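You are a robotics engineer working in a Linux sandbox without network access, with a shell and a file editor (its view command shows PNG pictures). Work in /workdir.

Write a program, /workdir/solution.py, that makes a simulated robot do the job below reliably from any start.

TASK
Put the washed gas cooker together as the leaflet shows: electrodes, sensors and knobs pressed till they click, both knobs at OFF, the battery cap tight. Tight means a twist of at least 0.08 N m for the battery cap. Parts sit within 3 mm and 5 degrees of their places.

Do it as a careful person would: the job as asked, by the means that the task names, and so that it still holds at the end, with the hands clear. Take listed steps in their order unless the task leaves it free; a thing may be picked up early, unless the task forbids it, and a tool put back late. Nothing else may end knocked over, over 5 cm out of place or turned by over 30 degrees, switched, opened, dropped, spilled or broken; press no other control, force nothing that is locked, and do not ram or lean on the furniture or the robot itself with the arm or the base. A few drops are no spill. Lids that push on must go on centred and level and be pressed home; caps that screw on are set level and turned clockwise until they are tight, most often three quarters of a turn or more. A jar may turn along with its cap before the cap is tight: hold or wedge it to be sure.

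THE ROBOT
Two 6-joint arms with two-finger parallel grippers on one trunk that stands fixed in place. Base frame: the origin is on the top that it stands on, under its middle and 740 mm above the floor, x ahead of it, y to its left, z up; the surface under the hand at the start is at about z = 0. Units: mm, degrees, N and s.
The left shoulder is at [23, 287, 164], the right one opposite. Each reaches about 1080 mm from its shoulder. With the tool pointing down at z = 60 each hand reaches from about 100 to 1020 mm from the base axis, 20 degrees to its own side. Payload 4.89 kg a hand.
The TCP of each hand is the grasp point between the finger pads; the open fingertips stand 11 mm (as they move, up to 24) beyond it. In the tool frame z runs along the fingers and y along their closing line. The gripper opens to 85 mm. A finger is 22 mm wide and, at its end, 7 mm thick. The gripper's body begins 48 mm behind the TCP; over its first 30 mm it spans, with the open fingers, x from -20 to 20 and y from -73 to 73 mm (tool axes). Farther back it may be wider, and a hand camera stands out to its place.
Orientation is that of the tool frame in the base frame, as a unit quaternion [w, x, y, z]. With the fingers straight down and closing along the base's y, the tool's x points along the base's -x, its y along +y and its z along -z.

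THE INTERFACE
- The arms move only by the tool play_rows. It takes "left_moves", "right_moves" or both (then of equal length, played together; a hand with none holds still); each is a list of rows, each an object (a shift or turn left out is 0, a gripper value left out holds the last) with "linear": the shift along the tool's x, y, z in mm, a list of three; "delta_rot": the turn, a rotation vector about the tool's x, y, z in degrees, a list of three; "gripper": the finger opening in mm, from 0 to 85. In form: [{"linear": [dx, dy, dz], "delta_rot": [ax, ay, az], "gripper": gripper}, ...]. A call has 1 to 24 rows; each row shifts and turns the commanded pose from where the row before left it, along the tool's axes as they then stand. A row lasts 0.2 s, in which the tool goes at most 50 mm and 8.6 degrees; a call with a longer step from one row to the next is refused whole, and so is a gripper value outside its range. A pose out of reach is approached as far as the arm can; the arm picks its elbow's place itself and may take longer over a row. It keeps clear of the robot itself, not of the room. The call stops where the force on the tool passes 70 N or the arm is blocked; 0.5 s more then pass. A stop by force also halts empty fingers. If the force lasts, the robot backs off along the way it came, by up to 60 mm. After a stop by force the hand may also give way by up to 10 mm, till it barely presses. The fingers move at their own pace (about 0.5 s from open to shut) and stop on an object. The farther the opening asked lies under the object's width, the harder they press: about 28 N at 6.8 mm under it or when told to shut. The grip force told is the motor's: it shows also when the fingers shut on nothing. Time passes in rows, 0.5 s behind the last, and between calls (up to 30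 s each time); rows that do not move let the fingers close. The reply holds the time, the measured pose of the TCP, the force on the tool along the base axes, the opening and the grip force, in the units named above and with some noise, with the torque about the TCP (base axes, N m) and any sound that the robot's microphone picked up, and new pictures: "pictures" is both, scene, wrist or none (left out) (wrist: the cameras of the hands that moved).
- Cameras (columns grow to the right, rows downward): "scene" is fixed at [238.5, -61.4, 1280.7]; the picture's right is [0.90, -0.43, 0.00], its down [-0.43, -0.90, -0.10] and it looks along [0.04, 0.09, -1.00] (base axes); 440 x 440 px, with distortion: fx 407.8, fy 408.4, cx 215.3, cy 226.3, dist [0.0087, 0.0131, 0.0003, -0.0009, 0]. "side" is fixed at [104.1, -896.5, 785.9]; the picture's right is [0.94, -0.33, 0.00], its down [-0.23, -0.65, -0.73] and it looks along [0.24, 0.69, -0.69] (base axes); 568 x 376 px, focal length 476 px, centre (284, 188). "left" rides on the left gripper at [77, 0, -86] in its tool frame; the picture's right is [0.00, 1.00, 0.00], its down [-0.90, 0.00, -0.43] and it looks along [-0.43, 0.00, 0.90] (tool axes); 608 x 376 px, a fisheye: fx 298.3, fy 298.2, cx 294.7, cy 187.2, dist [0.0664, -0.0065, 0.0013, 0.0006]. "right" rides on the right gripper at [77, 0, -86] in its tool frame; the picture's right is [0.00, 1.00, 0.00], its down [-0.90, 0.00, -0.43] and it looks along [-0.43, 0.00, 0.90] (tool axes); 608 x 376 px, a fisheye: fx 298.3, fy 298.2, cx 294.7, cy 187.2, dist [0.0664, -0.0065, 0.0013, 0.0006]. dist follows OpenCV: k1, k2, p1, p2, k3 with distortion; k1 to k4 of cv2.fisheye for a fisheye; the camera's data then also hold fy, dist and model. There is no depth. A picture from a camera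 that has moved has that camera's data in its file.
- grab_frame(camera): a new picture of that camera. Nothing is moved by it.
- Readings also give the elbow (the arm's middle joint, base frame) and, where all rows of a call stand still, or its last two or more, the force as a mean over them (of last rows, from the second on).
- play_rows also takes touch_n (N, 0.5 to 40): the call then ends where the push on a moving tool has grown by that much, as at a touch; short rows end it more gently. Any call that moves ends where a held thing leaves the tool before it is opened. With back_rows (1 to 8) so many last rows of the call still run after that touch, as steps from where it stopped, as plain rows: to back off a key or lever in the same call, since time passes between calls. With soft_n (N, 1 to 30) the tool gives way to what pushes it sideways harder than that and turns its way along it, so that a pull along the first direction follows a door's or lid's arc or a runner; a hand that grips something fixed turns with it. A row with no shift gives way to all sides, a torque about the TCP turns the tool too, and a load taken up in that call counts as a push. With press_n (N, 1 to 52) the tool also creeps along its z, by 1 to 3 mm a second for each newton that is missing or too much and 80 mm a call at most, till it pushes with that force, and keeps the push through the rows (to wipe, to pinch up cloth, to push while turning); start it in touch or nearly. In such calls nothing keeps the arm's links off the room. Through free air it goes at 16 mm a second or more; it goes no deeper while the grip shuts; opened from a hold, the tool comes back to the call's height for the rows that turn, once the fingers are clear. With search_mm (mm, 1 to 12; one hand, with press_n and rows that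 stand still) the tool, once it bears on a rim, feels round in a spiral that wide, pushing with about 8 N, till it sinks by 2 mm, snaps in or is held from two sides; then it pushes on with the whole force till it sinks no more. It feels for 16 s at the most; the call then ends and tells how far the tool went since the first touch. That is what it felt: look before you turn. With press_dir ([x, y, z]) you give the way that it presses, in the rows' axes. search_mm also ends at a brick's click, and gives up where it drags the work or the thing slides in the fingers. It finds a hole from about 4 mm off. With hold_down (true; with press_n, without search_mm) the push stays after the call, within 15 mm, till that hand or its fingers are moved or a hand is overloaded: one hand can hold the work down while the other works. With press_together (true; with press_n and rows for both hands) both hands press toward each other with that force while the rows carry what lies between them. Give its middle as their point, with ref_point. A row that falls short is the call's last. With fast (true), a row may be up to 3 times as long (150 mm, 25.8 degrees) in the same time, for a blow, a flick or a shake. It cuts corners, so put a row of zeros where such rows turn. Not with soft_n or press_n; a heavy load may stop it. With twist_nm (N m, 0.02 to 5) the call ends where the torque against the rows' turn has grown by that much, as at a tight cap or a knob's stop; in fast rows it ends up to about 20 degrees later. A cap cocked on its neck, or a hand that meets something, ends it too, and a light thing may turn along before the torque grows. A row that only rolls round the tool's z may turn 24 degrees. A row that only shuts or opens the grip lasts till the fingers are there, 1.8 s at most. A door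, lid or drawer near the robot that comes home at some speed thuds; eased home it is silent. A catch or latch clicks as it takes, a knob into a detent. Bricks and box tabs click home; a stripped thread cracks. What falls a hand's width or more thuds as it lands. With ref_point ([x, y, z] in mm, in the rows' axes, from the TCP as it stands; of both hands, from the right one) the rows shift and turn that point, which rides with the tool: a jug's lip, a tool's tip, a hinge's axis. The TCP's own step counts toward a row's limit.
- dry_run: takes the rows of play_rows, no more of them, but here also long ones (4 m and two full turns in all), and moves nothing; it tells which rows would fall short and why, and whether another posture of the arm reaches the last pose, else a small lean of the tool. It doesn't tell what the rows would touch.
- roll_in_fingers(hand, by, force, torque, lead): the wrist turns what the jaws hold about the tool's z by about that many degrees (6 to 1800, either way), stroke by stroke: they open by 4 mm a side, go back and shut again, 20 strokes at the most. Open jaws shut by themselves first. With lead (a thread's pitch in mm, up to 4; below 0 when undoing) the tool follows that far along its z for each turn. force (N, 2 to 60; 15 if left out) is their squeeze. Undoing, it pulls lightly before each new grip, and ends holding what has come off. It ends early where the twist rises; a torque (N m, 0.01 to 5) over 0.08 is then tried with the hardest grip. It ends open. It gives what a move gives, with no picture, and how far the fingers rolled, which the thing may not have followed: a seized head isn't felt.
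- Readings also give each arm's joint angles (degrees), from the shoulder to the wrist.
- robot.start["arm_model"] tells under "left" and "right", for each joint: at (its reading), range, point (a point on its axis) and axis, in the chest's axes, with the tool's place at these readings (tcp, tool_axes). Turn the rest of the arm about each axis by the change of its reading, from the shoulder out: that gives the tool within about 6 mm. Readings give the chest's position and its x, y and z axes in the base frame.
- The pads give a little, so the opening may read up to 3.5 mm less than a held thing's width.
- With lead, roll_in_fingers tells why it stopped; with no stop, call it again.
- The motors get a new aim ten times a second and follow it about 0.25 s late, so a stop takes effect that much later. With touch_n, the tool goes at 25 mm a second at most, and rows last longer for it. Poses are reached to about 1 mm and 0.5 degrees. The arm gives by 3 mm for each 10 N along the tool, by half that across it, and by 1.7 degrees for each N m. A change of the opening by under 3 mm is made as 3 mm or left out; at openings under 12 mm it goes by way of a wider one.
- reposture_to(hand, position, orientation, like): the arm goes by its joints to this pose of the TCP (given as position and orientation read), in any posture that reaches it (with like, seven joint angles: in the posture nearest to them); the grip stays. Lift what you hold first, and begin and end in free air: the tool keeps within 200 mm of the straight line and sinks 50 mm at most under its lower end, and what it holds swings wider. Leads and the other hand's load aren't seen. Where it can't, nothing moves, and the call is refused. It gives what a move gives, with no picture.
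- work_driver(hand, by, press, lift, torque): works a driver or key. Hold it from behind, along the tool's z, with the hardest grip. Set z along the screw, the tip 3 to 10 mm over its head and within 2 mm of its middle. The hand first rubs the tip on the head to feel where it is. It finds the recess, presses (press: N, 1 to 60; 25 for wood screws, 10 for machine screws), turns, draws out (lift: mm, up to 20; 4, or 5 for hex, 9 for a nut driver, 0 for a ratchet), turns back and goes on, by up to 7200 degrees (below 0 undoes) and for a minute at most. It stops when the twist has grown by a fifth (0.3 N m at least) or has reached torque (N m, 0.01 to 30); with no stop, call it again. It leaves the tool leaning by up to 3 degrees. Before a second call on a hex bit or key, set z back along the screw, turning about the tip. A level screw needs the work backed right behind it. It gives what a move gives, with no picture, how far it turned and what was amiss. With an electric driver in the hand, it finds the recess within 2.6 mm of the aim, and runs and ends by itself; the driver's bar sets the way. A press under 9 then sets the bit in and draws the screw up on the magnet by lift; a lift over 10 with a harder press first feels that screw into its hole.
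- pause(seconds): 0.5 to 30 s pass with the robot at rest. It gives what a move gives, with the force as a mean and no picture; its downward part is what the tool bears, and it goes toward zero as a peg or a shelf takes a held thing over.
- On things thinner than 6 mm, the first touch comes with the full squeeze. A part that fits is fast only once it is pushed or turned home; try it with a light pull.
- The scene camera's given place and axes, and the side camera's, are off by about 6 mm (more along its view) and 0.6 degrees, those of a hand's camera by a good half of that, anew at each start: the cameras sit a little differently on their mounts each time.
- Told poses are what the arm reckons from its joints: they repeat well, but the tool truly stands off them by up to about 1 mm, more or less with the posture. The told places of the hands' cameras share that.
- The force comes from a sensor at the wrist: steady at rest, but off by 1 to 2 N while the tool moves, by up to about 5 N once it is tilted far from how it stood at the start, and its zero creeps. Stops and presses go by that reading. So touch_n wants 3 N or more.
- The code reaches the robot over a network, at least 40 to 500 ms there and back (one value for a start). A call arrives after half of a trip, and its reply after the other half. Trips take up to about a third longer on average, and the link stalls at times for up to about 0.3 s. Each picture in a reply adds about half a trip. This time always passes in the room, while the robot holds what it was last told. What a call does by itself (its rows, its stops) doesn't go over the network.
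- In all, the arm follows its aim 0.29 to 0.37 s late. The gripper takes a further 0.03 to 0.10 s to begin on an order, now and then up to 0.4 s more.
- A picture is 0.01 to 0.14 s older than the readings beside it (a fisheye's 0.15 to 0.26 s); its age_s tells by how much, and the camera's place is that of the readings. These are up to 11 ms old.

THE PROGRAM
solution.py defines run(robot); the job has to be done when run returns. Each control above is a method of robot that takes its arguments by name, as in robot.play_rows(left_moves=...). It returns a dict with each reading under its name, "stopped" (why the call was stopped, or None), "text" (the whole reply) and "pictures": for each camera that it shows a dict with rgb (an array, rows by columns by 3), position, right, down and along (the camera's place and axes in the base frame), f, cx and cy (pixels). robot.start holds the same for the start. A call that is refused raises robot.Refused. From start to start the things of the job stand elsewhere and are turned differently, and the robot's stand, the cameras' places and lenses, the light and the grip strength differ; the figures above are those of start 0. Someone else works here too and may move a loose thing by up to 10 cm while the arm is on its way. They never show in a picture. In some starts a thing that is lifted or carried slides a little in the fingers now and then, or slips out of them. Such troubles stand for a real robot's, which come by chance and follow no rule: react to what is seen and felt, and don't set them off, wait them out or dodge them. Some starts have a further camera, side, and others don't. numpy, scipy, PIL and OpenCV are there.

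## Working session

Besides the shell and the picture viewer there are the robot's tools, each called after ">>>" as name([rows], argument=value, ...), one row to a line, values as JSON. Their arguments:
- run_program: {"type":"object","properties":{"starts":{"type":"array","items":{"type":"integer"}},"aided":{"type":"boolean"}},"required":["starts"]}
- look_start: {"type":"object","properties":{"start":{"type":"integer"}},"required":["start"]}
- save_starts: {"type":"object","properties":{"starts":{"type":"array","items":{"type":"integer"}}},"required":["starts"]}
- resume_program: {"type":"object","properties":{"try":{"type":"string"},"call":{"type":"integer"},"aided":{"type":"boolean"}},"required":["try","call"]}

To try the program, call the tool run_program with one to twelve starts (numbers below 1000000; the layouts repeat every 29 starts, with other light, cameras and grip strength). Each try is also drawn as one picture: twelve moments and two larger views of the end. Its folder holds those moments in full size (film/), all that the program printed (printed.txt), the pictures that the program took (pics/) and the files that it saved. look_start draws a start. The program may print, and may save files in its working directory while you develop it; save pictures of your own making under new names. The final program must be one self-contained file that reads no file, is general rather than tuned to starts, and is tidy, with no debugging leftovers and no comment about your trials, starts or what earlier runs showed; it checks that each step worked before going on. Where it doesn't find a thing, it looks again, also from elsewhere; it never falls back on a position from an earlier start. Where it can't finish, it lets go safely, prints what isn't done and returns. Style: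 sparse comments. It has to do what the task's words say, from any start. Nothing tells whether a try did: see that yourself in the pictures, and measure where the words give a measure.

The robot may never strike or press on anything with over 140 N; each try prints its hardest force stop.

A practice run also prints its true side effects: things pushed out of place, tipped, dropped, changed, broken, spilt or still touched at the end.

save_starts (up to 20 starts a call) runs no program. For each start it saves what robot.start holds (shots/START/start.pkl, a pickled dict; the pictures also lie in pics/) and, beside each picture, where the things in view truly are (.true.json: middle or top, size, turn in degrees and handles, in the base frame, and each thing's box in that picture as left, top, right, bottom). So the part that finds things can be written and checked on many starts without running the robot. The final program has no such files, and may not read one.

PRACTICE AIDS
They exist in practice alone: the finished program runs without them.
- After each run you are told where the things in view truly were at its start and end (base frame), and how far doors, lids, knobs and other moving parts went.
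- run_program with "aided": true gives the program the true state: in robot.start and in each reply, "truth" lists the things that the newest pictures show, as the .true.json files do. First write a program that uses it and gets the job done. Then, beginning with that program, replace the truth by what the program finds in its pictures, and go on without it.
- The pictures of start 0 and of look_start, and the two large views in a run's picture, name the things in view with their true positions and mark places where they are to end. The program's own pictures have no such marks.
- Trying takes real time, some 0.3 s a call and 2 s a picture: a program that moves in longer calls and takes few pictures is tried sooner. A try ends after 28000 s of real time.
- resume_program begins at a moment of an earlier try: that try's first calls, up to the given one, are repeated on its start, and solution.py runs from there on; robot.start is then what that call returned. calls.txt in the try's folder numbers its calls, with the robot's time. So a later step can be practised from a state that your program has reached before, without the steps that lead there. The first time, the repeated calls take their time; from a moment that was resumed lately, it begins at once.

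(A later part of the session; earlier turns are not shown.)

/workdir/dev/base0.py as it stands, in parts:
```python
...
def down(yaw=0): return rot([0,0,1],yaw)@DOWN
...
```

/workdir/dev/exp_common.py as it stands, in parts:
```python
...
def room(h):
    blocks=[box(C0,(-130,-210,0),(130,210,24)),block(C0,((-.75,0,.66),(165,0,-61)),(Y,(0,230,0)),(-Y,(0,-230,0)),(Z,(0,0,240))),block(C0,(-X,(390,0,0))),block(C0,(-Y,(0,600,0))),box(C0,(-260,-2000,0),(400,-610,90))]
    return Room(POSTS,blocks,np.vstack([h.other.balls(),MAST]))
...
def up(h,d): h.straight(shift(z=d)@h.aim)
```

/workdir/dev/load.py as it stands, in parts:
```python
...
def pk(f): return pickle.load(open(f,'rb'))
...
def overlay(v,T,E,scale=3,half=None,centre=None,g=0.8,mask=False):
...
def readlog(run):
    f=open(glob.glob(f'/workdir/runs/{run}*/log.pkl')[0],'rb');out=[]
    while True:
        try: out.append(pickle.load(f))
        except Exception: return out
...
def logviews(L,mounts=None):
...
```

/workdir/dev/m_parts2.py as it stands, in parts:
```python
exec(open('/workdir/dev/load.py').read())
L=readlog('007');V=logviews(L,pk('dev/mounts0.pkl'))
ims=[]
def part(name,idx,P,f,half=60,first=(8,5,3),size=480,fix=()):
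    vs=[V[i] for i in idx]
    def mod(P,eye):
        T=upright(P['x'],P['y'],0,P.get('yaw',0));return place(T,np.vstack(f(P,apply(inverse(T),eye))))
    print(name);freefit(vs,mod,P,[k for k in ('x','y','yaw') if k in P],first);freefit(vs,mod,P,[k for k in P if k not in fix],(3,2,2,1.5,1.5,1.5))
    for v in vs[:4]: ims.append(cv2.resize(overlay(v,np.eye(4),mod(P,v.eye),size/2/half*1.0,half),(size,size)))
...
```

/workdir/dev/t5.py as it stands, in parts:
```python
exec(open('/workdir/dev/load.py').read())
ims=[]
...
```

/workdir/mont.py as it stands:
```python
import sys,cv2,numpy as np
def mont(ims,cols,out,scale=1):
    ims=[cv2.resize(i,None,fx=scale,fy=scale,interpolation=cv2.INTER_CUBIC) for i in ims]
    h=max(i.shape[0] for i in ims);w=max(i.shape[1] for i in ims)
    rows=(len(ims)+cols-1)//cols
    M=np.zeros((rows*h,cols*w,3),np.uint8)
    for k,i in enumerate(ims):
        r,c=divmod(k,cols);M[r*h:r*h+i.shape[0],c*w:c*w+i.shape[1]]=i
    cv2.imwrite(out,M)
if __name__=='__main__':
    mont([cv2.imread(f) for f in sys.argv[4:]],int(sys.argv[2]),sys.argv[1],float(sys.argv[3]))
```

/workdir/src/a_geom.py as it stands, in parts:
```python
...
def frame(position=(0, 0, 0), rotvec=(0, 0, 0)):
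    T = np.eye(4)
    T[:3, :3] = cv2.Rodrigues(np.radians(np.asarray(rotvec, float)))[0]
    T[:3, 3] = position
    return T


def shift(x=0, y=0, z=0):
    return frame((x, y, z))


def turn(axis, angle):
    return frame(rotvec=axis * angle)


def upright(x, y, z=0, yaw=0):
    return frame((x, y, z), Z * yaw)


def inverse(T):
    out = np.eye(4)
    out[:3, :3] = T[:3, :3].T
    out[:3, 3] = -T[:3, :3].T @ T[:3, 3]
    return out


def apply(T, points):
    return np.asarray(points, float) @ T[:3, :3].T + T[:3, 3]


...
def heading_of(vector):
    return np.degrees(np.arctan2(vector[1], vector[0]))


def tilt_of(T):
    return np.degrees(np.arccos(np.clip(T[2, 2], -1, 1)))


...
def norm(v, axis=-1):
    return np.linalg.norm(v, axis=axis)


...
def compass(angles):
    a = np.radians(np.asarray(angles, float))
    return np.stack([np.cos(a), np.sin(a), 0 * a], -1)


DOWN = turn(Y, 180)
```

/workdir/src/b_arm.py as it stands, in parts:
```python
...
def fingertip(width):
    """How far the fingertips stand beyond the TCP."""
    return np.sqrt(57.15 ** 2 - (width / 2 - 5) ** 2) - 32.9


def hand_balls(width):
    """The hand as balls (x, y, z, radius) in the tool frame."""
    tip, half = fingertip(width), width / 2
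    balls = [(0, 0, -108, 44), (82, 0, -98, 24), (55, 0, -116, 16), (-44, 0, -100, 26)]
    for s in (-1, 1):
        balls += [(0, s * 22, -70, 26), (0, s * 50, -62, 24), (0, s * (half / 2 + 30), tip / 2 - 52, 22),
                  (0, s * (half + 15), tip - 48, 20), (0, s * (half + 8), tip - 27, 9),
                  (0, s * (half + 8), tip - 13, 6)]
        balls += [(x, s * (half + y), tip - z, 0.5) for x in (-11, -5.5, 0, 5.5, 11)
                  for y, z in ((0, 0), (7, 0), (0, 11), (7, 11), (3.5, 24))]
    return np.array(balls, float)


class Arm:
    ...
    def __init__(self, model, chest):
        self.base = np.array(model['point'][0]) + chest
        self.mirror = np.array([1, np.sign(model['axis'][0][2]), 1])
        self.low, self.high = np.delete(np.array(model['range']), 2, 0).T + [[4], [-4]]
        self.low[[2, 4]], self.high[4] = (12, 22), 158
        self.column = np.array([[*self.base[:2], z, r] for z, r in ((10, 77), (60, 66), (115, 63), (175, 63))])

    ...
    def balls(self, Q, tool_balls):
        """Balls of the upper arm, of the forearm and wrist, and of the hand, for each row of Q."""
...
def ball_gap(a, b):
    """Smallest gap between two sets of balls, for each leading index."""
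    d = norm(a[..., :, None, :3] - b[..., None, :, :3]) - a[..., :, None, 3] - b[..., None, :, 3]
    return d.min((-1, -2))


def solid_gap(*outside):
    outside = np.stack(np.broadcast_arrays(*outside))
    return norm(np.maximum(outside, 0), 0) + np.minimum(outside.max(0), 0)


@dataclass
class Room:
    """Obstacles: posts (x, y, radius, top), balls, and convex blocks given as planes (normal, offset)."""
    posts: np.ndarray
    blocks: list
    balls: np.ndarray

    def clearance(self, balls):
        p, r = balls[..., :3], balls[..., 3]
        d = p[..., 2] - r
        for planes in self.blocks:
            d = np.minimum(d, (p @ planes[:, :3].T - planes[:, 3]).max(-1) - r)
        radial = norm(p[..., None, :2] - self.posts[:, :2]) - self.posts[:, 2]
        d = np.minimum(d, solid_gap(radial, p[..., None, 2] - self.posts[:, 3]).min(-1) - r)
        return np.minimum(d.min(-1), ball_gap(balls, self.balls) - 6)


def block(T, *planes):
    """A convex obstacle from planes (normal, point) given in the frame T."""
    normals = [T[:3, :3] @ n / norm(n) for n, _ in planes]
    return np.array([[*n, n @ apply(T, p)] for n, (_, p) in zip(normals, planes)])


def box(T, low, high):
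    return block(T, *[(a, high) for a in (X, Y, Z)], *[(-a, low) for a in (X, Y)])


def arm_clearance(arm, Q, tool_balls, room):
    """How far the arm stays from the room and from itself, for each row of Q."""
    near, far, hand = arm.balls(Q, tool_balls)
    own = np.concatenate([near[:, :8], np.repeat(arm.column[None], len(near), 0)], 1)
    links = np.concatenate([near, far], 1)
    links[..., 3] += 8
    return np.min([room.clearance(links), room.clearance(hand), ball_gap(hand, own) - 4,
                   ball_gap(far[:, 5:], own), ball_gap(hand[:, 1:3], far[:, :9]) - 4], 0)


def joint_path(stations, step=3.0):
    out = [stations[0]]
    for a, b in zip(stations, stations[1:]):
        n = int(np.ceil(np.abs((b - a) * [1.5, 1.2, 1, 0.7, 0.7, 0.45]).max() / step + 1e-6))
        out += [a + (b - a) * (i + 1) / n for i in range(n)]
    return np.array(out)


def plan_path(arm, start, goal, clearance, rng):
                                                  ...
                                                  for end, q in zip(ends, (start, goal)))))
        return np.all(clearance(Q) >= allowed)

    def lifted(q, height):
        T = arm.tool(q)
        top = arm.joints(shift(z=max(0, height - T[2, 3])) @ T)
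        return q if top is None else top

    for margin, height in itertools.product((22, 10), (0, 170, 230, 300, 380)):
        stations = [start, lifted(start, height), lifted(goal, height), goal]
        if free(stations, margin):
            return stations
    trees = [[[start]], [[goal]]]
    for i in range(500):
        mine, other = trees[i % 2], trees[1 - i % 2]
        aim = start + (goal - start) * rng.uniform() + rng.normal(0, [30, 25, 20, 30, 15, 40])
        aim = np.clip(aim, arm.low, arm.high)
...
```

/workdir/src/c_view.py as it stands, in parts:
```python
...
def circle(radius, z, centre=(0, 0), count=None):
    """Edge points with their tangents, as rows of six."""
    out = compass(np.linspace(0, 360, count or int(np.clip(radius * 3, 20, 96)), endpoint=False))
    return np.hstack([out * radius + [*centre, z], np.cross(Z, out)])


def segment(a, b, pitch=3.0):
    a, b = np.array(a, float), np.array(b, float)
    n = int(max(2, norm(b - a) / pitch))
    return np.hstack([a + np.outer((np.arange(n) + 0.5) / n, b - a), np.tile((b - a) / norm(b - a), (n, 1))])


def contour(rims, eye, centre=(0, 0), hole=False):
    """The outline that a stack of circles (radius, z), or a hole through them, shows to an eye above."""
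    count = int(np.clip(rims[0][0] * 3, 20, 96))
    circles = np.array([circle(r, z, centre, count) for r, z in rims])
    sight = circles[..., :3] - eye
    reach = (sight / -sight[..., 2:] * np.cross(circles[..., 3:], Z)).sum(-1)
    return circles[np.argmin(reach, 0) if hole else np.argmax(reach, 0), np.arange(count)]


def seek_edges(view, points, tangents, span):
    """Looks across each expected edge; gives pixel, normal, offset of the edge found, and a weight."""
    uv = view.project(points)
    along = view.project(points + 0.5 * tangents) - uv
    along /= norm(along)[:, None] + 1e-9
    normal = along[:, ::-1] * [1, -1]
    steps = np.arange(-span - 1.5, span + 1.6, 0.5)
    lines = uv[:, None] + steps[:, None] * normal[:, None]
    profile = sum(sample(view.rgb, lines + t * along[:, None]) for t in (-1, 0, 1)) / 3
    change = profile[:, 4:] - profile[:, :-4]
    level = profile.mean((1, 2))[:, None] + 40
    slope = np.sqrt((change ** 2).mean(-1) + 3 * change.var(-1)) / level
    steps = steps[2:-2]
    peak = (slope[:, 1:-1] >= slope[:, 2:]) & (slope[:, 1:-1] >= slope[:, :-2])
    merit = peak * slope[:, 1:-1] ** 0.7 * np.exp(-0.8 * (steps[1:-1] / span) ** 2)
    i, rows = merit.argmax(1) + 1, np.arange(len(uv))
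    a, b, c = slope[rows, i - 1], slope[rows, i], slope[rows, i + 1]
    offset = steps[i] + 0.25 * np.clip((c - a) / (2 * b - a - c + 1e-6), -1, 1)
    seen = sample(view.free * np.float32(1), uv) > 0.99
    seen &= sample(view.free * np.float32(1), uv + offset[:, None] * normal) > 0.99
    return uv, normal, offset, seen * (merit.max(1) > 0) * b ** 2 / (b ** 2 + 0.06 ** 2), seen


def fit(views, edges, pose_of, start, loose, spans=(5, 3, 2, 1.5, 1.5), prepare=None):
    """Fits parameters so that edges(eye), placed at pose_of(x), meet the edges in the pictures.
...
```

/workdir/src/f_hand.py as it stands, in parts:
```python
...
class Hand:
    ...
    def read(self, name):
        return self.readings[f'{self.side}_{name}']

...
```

View /workdir/v/a.png

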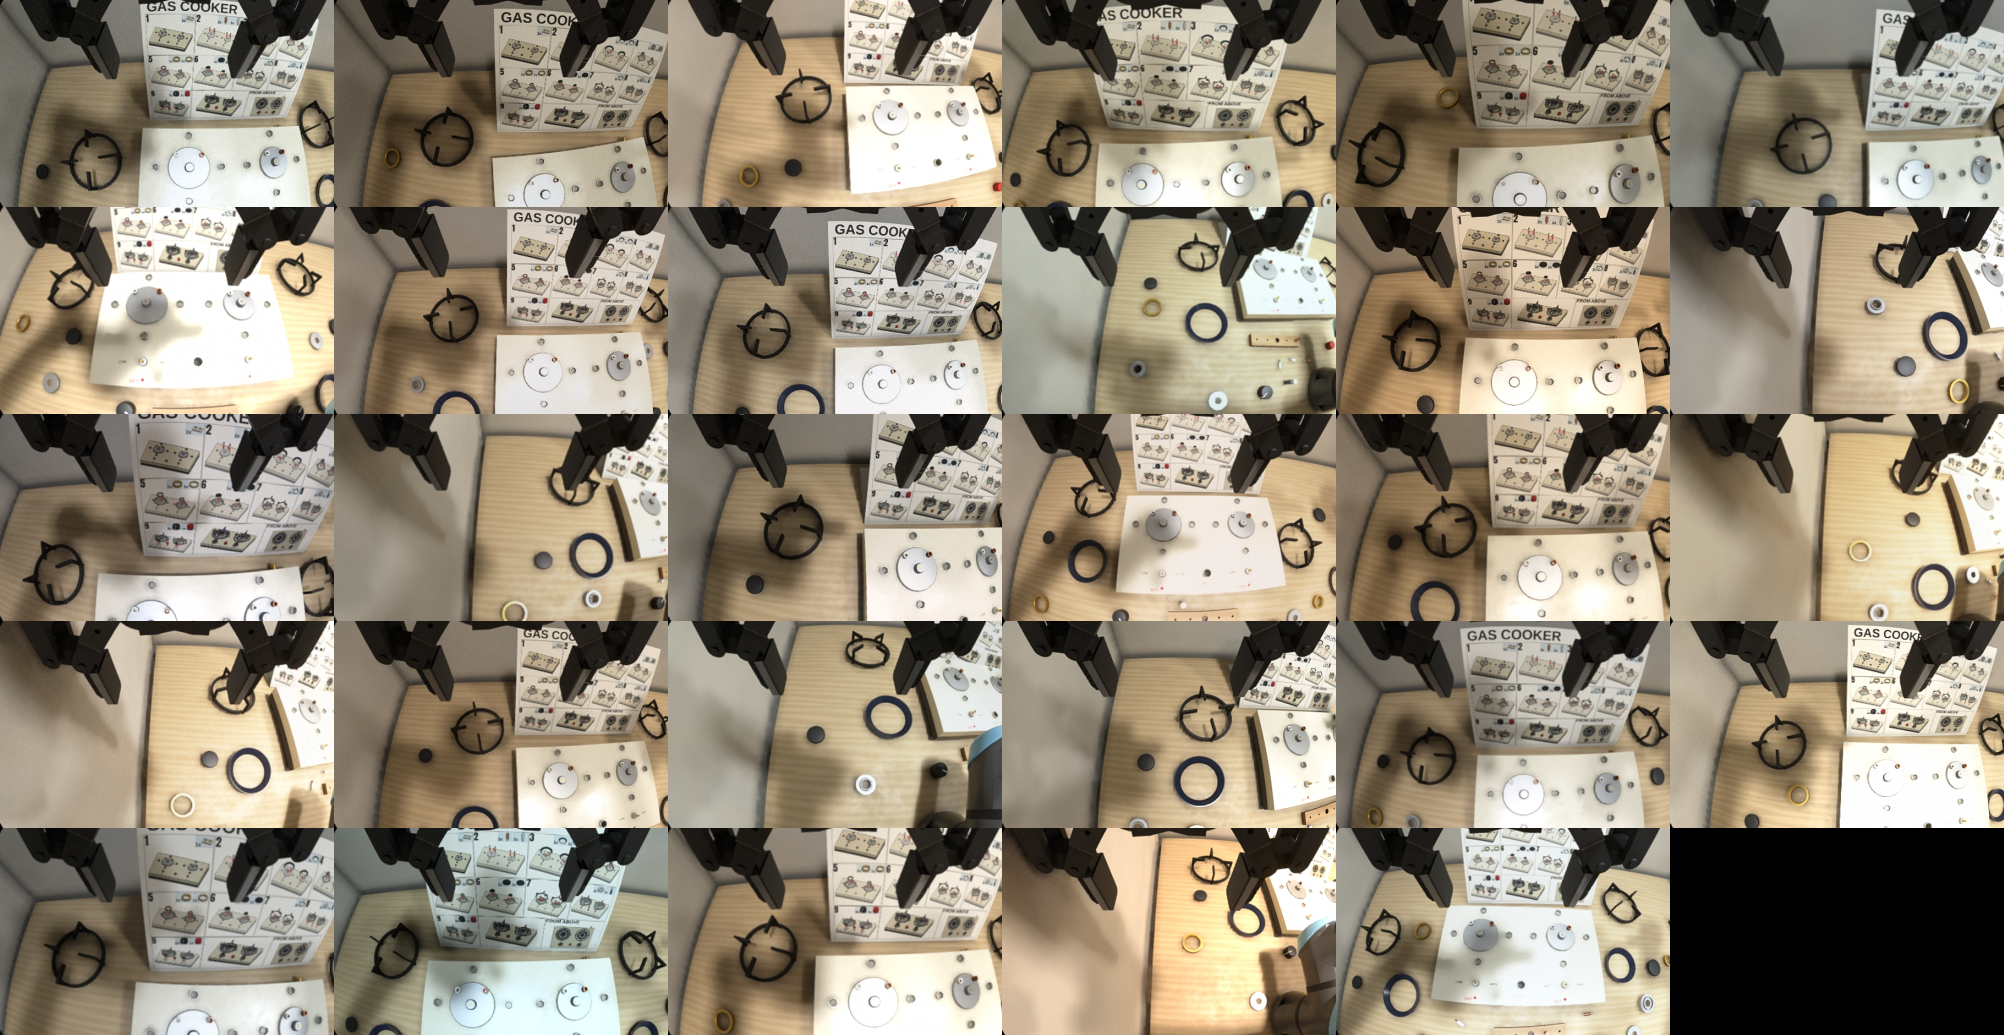

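```bash
cd /workdir && python3 - <<'E'
s=open('src/b_arm.py').read()
s=s.replace("""        balls += [(x, s * (half + y), tip - z, 0.5) for x in""","""        balls += [(x, s * (half + y), tip - z, 0) for x in""")
s=s.replace("self.low[[2, 4]], self.high[4] = (12, 22), 158","self.low[[2, 4]], self.high[[2, 4]] = (12, 22), (156, 158)")
a=s.index("@dataclass\nclass Room");b=s.index("def joint_path")
s=s[:a]+'''@dataclass
class Room:
    """Obstacles: posts (x, y, bore, radius, top), convex blocks (planes, top) and balls."""
    posts: np.ndarray
    blocks: list
    balls: np.ndarray

    def clearance(self, balls, landing=False):
        """At a landing the pads' corners (balls of no size) may come close to what is under them."""
        p, r = balls[..., :3], balls[..., 3]
        stretch = np.where(landing & (r == 0), 30, 1)
        d = p[..., 2] * stretch
        for planes, top in self.blocks:
            d = np.minimum(d, solid_gap((p @ planes[:, :3].T - planes[:, 3]).max(-1), (p[..., 2] - top) * stretch))
        x, y, bore, radius, top = self.posts.T
        radial = np.hypot(p[..., :1] - x, p[..., 1:2] - y)
        radial = np.maximum(radial - radius, np.where(bore > 0, bore, -99) - radial)
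        d = np.minimum(d, solid_gap(radial, (p[..., 2:] - top) * stretch[..., None]).min(-1))
        return np.minimum((d - r).min(-1), ball_gap(balls, self.balls) - 4)


def block(T, top, *planes):
    """A convex obstacle from its top and planes (normal, point) given in the frame T."""
    normals = [T[:3, :3] @ n / norm(n) for n, _ in planes]
    return np.array([[*n, n @ apply(T, p)] for n, (_, p) in zip(normals, planes)]), top


def arm_clearance(arm, Q, tool_balls, room, landing=False):
    """How far the arm stays from the room and from itself, for each row of Q."""
    near, far, hand = arm.balls(Q, tool_balls)
    own = np.concatenate([near[:, :8], np.repeat(arm.column[None], len(near), 0)], 1)
    links = np.concatenate([near, far], 1)
    links[..., 3] += 8
    return np.min([room.clearance(links), room.clearance(hand, landing), ball_gap(hand, own) - 22,
                   ball_gap(far[:, 5:], own) - 20, ball_gap(hand[:, 1:4], far[:, :9]) - 12], 0)


'''+s[b:]
s=s.replace("""def solid_gap(*outside):
    outside = np.stack(np.broadcast_arrays(*outside))
    return norm(np.maximum(outside, 0), 0) + np.minimum(outside.max(0), 0)
""","""def solid_gap(beside, above):
    return np.hypot(np.maximum(beside, 0), np.maximum(above, 0)) + np.minimum(np.maximum(beside, above), 0)
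""")
s=s.replace("(22, 10), (0, 170, 230, 300, 380)","(20, 9), (0, 120, 160, 200, 250, 320, 400)")
open('src/b_arm.py','w').write(s)
s=open('src/c_view.py').read()
a=s.index("def contour");b=s.index("def seek_edges")
s=s[:a]+'''def moved(T, edges):
    return np.hstack([apply(T, edges[:, :3]), edges[:, 3:] @ T[:3, :3].T])


class Shape:
    """A solid of revolution about z, given by its profile of (radius, z), counter-clockwise."""

    def __init__(self, *profile):
        self.profile = p = np.array(profile, float)
        self.radius, self.height = p.max(0)
        self.bore = p[:, 0].min()
        grid = np.stack(np.meshgrid(np.arange(0, self.radius + 1, 0.25), np.arange(-1, self.height + 1, 0.25)), -1)
        outline = np.vstack([p, p[::-1] * [-1, 1]] if self.bore == 0 else [p]).astype(np.float32)
        self.solid = np.array([[cv2.pointPolygonTest(outline, tuple(q), True) > 0.15 for q in row] for row in grid])
        before, after = p - np.roll(p, 1, 0), np.roll(p, -1, 0) - p
        convex = (before[:, 0] * after[:, 1] > before[:, 1] * after[:, 0]) & (p[:, 0] > 0)
        self.circles = np.vstack([circle(r, z) for r, z in p[convex]])
        self.walls = [(r, z, z + dz) for (r, z), (dr, dz) in zip(p, after) if abs(dr) < 0.1 and dz > 4 and r > 0]

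    def covers(self, points):
        column = np.minimum(np.hypot(points[..., 0], points[..., 1]) * 4 + 0.5, self.solid.shape[1] - 1)
        row = np.clip(points[..., 2] * 4 + 4.5, 0, self.solid.shape[0] - 1)
        return self.solid[row.astype(int), column.astype(int)]

    def in_sight(self, points, eye):
        rays = (eye - points) / norm(eye - points)[:, None]
        steps = np.arange(1, min(2 * self.radius + self.height, self.height / (abs(rays[:, 2]).min() + 0.01)), 1.2)
        return ~self.covers(points[:, None] + steps[:, None] * rays[:, None]).any(1)

    def edges(self, eye):
        """The rims and flanks that an eye sees."""
        edges, away = [self.circles], np.hypot(*eye[:2])
        for r, low, high in self.walls:
            if away > r + 0.15 * abs(eye[2]):
                for out in compass(heading_of(eye) + np.degrees(np.arccos(r / away)) * np.array([1, -1])):
                    edges.append(segment(out * r + Z * (low + 0.7), out * r + Z * (high - 0.7), 1.2))
        edges = np.vstack(edges)
        return edges[self.in_sight(edges[:, :3], eye)]


'''+s[b:]
s+='''

def refine(views, edges, T, loose, spans=(5, 3, 2, 1.5, 1.5)):
    """Fits a pose; loose tells how far it may be off along and about its own axes."""
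    x, met, seen = fit(views, edges, lambda x: T @ frame(x[:3], x[3:]), np.zeros(6), np.maximum(loose, 1e-3), spans)
    return T @ frame(x[:3], x[3:]), met, seen
'''
open('src/c_view.py','w').write(s)
E
cat > src/d_parts.py <<'E'


# ---------------------------------------------------------------- the cooker and its parts
# The cooker's frame lies in the middle of its plate, x to the rear, y to the left.

def tube(bore, radius, height):
    return Shape((bore, 0), (radius, 0), (radius, height), (bore, height))


def facing(yaw, lean=0.0, roll=0.0):
    """A hand that points down. Its camera trails the heading yaw; a positive lean lifts the camera."""
    return turn(Z, yaw) @ turn(X, roll) @ turn(Y, -lean) @ DOWN


@dataclass
class Hold:
    """A way to grip a part: the tool's pose in the part's frame."""
    pose: np.ndarray
    width: float
    opening: float
    cost: float = 0


@dataclass(eq=False)
class Kind:
    """A round part. The fingers reach down its widest wall to the height reach."""
    name: str
    colour: str
    shape: Shape
    reach: float
    entry: float
    push: float = 0
    turns = np.arange(0, 360, 15)
    look_back = 55

    def edges(self, eye):
        return self.shape.edges(eye)

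    def holds(self, thing):
        width, holds = 2 * self.shape.radius, []
        for lean in (0, 12, 22, 32, 42, -12, -22, -32):
            corner = np.sign(lean) * np.interp(abs(lean), (0, 12, 22), (0, 3, 7))
            drop = (11 - abs(corner)) * np.sin(np.radians(abs(lean)))
            pose = shift(z=self.reach + drop) @ facing(0, lean) @ shift(x=corner, z=-fingertip(width))
            holds.append(Hold(pose, width, min(width + 13, 85), abs(lean) / 4))
        return holds

    def posts(self, T):
        if tilt_of(T) < 20:
            bore = self.shape.bore if self.shape.bore > 30 else 0
            return [(*T[:2, 3], bore, self.shape.radius, T[2, 3] + self.shape.height)]
        spots = apply(T, np.outer(np.linspace(0.1, 0.9, 6) * self.shape.height, Z))
        return [(x, y, 0, self.shape.radius, z + self.shape.radius) for x, y, z in spots]

    def hull(self):
        r, h = self.shape.radius, self.shape.height
        return np.vstack([circle(r, z, count=int(max(4, r / 2)))[:, :3] for z in (0, h)])


class SpillRing(Kind):
    """Too wide for the jaws; it hangs level when the pads lie flat on its sloping wall."""
    look_back = 85

    def holds(self, thing):
        pose = shift(y=-(self.shape.bore + 8.3), z=7.3) @ facing(0, roll=41) @ shift(z=-fingertip(5))
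        return [Hold(pose, 5, 14)]


class PanSupport(Kind):
    """A ring with four fins; it is gripped by one of them."""
    turns = np.arange(0, 360, 90)
    look_back = 120

    def edges(self, eye):
        edges = [self.shape.edges(eye - 10.5 * Z) + np.r_[10.5 * Z, 0, 0, 0]]
        for yaw in self.turns:
            T = turn(Z, yaw)
            near = 2.55 * np.sign(apply(inverse(T), eye)[1])
            edges.append(moved(T, np.vstack([
                segment((31, -near, 58.3), (75, -near, 58.3)), segment((31, near, 46.8), (65, near, 46.8)),
                segment((30.5, -2, 58.3), (30.5, 2, 58.3), 1.3), segment((75.3, -2, 58.3), (75.3, 2, 58.3), 1.3)])))
        return np.vstack(edges)

    def holds(self, thing):
        return [Hold(turn(Z, 0) @ shift(x=-43, z=self.reach) @ facing(yaw, lean) @ shift(z=-fingertip(5)), 5, 20, cost)
                for yaw, lean, cost in ((0, 0, 0), (180, 0, 2), (0, 20, 5), (0, -20, 5), (180, 20, 6), (180, -20, 6))]

    def posts(self, T):
        fins = apply(T, [out * r for out in compass(self.turns) for r in range(33, 76, 8)])
        return [(*T[:2, 3], 67, 76, T[2, 3] + 18)] + [(x, y, 0, 4.5, z + 59) for x, y, z in fins]

    def hull(self):
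        return np.vstack([circle(76, 10, count=32)[:, :3]] + [compass(self.turns) * 74 + z * Z for z in (0, 58)])


class Rod(Kind):
    """A slim part. Lying (x up), it is gripped with a leaning hand, so that it can be stood up."""

    def holds(self, thing):
        if not thing.lying:
            return super().holds(thing)
        r, holds = self.shape.radius, []
        for lean in (30, 25, 36, 42, 20):
            along = self.reach + min(1.8 * r / np.tan(np.radians(lean)), 19.5)
            pose = shift(0.5 - r, 0, along) @ inverse(LYING) @ facing(180, -lean) @ shift(x=-11, z=-fingertip(2 * r))
            holds.append(Hold(pose, 2 * r, 2 * r + 9, abs(lean - 30) / 3))
        return holds


class Knob(Kind):
    """Its white line lies along x."""

    def edges(self, eye):
        line_sides = [segment((5.5, y, 24), (17.5, y, 24), 1) for y in (-1.7, 1.7)]
        return np.vstack([self.shape.edges(eye)] + line_sides)


class Rack(Kind):
    def edges(self, eye):
        corners = [(18, 90, 17.8), (-18, 90, 17.8), (-18, -90, 17.8), (18, -90, 17.8)]
        return np.vstack([segment(a, b, 5) for a, b in zip(corners, np.roll(corners, 1, 0))]
                         + [circle(2.5, 17.8, (0, y), 10) for y in (-72, -36, 36, 72)])

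    def posts(self, T):
        return [(x, y, 0, 7, 18) for x, y, _ in apply(T, [(x, y, 0) for x in (-11.5, 0, 11.5)
                                                          for y in np.linspace(-84, 84, 21)])]


LYING = turn(Z, 180) @ turn(Y, -90)
PIN = Shape((0, 0), (2, 0), (2, 9), (4.3, 9), (4.3, 28), (1.2, 28), (1.2, 33), (0, 33))
SENSOR = Rod('flame sensor', 'copper', PIN, 11.5, 9, 20)
ELECTRODE = Rod('spark electrode', 'white', PIN, 11.5, 9, 20)
BATTERY = Rod('battery', 'white', Shape((0, 0), (7, 0), (7, 48.7), (2.5, 48.7), (2.5, 50), (0, 50)), 40, 42)
BATTERY_CAP = Kind('battery cap', 'red', tube(0, 14.1, 23.8), 8, 9)
BEZEL = Kind('knob bezel', 'grey', Shape((9, 0), (26.4, 0), (26.2, 7), (9, 8.1)), 1.2, 9)
KNOB = Knob('gas knob', 'black', tube(0, 18.8, 23.5), 8, 16, 20)
PAN_SUPPORT = PanSupport('pan support', 'black', tube(67.6, 75.5, 7), 43, 8)
RACK = Rack('rack', 'wood', tube(0, 18, 18), 0, 0)


class Burner:
    def __init__(self, size, y, grown):
        self.centre = np.array([40, y, 0])
        g = grown
        self.disc = Shape((0, 0), (38.8 + g, 0), (38.8 + g, 5.1), (10, 6), (10, 15), (8.4, 17), (0, 17))
        self.sockets = [self.centre + compass(a) * (31.45 + g) for a in (-45, 45)]
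        self.cups = self.centre + compass([0, 90, 180, 270]) * 72
        self.stem = np.array([-83, y, 0])
        self.spill_ring = SpillRing(f'{size} spill ring', 'navy', Shape(
            (40.25 + g, 1), (46 + g, 0), (55.9 + g, 14.2), (53.5 + g, 14.2)), 0, 42)
        collar = [(21, 14.7), (20.8, 20.2), (18.2, 20.4), (18.2, 15), (10.9, 15)] if g else [
            (13.5, 14.5), (13.4, 19.8), (11.2, 20)]
        self.head = Kind(f'{size} burner head', 'grey', Shape(
            (10.9, 0), (21.9 + g, 0), (21.9 + g, 14.6), *collar), 3, 12)
        self.flame_ring = Kind(f'{size} flame ring', 'brass', Shape(
            (14.4 + g, 0), (22 + g, 0), (22 + g, 11.5), (15.3 + g, 11)), 2, 7)
        self.cap = Kind(f'{size} burner cap', 'black', Shape(
            (0, 0), (13 + g, 0), (13 + g, 6.5), (22 + g, 6.5), (22 + g, 14), (0, 14)), 7.5, 8)


BURNERS = [Burner('large', 103, 7.05), Burner('small', -103, 0)]
PLATE = np.array([(130, 209.7, 0), (-130, 209.7, 0), (-130, -209.7, 0), (130, -209.7, 0)])
PLATE_HEIGHT = 61.5
SOCKET, CUP, BATTERY_TUBE = tube(2.6, 5.8, 15.4), tube(6.2, 8.2, 6.6), tube(7.7, 10, 8.1)
STEM = Shape((0, 0), (8.35, 0), (8.35, 6.2), (3, 8), (3, 23.5), (0, 23.5))
FITTINGS = [(BATTERY_TUBE, np.array([-83, 0, 0]))] + [
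    fitting for b in BURNERS for fitting in [(b.disc, b.centre), (STEM, b.stem)]
    + [(SOCKET, p) for p in b.sockets] + [(CUP, p) for p in b.cups]]


def plate_edges(eye):
    return np.vstack([segment(a, b, 6) for a, b in zip(PLATE, np.roll(PLATE, 1, 0))])


def cooker_edges(eye):
    return np.vstack([plate_edges(eye)] + [circle(3, 0, (-116.3, b.centre[1])) for b in BURNERS]
                     + [shape.edges(eye - p) + np.r_[p, 0, 0, 0] for shape, p in FITTINGS])


@dataclass(eq=False)
class Seat:
    """Where a part belongs, in the cooker's frame."""
    kind: Kind
    pose: np.ndarray
    thing: object = None


def seats():
    """All places, in the leaflet's order."""
    out = [Seat(kind, frame(b.sockets[i] + 6.5 * Z)) for i, kind in enumerate((SENSOR, ELECTRODE)) for b in BURNERS]
    for name, z in (('spill_ring', 0), ('head', 6), ('flame_ring', 20.6), ('cap', 25.6)):
        out += [Seat(getattr(b, name), frame(b.centre + z * Z)) for b in BURNERS]
    out += [Seat(PAN_SUPPORT, frame(b.centre)) for b in BURNERS]
    out += [Seat(BEZEL, frame(b.stem)) for b in BURNERS] + [Seat(BATTERY, shift(-83, 0, -32))]
    return out + [Seat(KNOB, frame(b.stem + 9 * Z, 180 * Z)) for b in BURNERS] + [Seat(BATTERY_CAP, shift(-83, 0, 0))]


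@dataclass(eq=False)
class Thing:
    kind: Kind
    pose: np.ndarray
    seated: bool = False

    @property
    def lying(self):
        return 50 < tilt_of(self.pose) < 130

    @property
    def middle(self):
        return apply(self.pose, Z * self.kind.shape.height / 2)
E
cat > dev/t6.py <<'E'
import time;t=time.time()
exec(open('/workdir/dev/load.py').read());print('load',time.time()-t)
L=readlog('007');V=logviews(L,pk('dev/mounts0.pkl'));ims=[]
C0=upright(447.4,11.05,61.5,-0.97)
for i in (2,3,4,5):
    t=time.time();T,m,s=refine([V[i]],cooker_edges,C0,(2,2,1,.1,.1,.5));print(T[:3,3].round(2),round(heading_of(T[:3,0]),2),round(m,2),round(s,2),round(time.time()-t,2))
ims.append(overlay(V[2],T,cooker_edges(apply(inverse(T),V[2].eye)),3,(80,80),apply(T,(40,-103,0))))
B=BURNERS
for k,T0,idx in((B[0].head,upright(272,-484),(9,8,10)),(B[1].head,upright(307,471),(29,30)),(B[1].flame_ring,upright(193,-415),(11,12,9)),(B[0].flame_ring,upright(41,190),(20,21,22)),(BEZEL,upright(141,-5),(27,28,23)),(KNOB,upright(164,174,0,-90),(22,25)),(BATTERY_CAP,upright(150,-87),(25,23)),(B[1].spill_ring,upright(362,-334),(17,19)),(PAN_SUPPORT,upright(580,-330,0,13),(14,15,16)),(BATTERY,upright(245,0,4),(25,26,27)),(RACK,upright(245,0),(25,26)),(ELECTRODE,upright(258.8,153.8,4.3,-44)@shift(x=-17)@LYING,(24,22,25)),(B[0].cap,upright(525,-531),(14,0))):
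    for i in idx:
        T,m,s=refine([V[i]],k.edges,T0,(.3,3,3,8,1,0) if k is ELECTRODE else (3,3,.2,0,0,20 if k is KNOB else 5),(8,5,3,2,1.5,1.5));print(k.name,i,T[:3,3].round(2),round(heading_of(T[:3,0]),1),round(m,2),round(s,2))
        if i==idx[0]: h=int(np.clip(k.shape.radius*2.4,40,120));ims.append(cv2.resize(overlay(V[i],T,k.edges(apply(inverse(T),V[i].eye)),240/h,h),(480,480)))
mont(ims,5,'v/a.png',.8)
print(LYING.round())
E
python3 dev/t6.py
```

```text
load 0.5621135234832764
[446.5   10.03  61.4 ] -1.1 0.61 0.91 0.05
[446.57  10.27  61.3 ] -1.14 0.65 0.86 0.04
[446.64  10.08  61.1 ] -1.12 0.62 0.58 0.05
[446.89  11.11  61.17] -0.98 0.78 0.46 0.05
large burner head 9 [ 2.7315e+02 -4.8403e+02  9.0000e-02] -0.0 0.65 1.0
large burner head 8 [ 2.7231e+02 -4.8420e+02 -4.0000e-02] 0.0 0.55 1.0
large burner head 10 [ 2.7192e+02 -4.8416e+02 -1.1000e-01] 0.0 0.66 0.82
small burner head 29 [ 3.0794e+02  4.7020e+02 -1.0000e-02] 0.0 0.67 1.0
small burner head 30 [3.0793e+02 4.7040e+02 3.0000e-02] -0.0 0.61 1.0
small flame ring 11 [ 1.9282e+02 -4.1583e+02  1.0000e-02] 0.0 0.71 0.73
small flame ring 12 [ 1.9280e+02 -4.1571e+02 -2.0000e-02] 0.0 0.87 0.46
small flame ring 9 [ 1.9381e+02 -4.1555e+02 -2.0000e-02] -0.0 0.6 1.0
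large flame ring 20 [ 4.1410e+01  1.9026e+02 -1.4000e-01] 0.1 0.74 1.0
large flame ring 21 [ 41.56 189.72  -0.21] 0.1 0.71 1.0
large flame ring 22 [ 4.1520e+01  1.9042e+02 -1.5000e-01] 0.1 0.74 1.0
knob bezel 27 [ 1.4187e+02 -4.9900e+00  1.4000e-01] -0.1 0.85 1.0
knob bezel 28 [ 1.4219e+02 -5.8900e+00  1.4000e-01] -0.1 0.85 1.0
knob bezel 23 [142.01  -5.3    0.23] -0.0 0.84 1.0
gas knob 22 [ 1.6586e+02  1.7440e+02 -1.0000e-02] -102.6 0.59 1.0
gas knob 25 [ 1.6487e+02  1.7136e+02 -1.0000e-02] -101.0 0.82 1.0
battery cap 25 [ 1.5066e+02 -8.6580e+01  2.0000e-02] -0.0 0.83 1.0
battery cap 23 [ 1.5051e+02 -8.6630e+01  1.3000e-01] -0.0 0.98 1.0
small spill ring 17 [ 3.6266e+02 -3.3463e+02  1.4000e-01] -0.1 0.71 1.0
small spill ring 19 [ 3.6277e+02 -3.3440e+02  1.0000e-01] -0.0 0.76 1.0
pan support 14 [ 5.8049e+02 -3.3080e+02  9.0000e-02] 12.8 0.8 0.99
pan support 15 [ 5.8040e+02 -3.3114e+02  1.0000e-02] 12.7 0.8 1.0
pan support 16 [ 5.8029e+02 -3.3101e+02 -9.0000e-02] 12.7 0.8 1.0
battery 25 [2.4536e+02 2.0000e-02 4.0100e+00] -0.0 0.73 1.0
battery 26 [244.95   1.27   3.92] 0.0 0.63 1.0
battery 27 [ 2.4526e+02 -2.2000e-01  3.8800e+00] 0.1 0.72 1.0
rack 25 [ 2.4539e+02  2.0000e-02 -8.0000e-02] 0.1 0.87 1.0
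rack 26 [ 2.4501e+02  3.0000e-01 -1.2000e-01] 0.0 0.81 1.0
spark electrode 24 [245.9  164.97   4.26] -41.0 0.55 1.0
spark electrode 22 [246.75 165.89   4.25] -44.3 0.75 1.0
spark electrode 25 [247.37 165.74   4.31] 134.8 0.74 1.0
large burner cap 14 [ 5.2488e+02 -5.3057e+02 -6.0000e-02] 0.0 0.83 1.0
large burner cap 0 [ 5.2452e+02 -5.3086e+02 -3.0000e-02] 0.0 0.88 1.0
[[-0. -0.  1.  0.]
 [ 0. -1. -0.  0.]
 [ 1.  0.  0.  0.]
 [ 0.  0.  0.  1.]]
```

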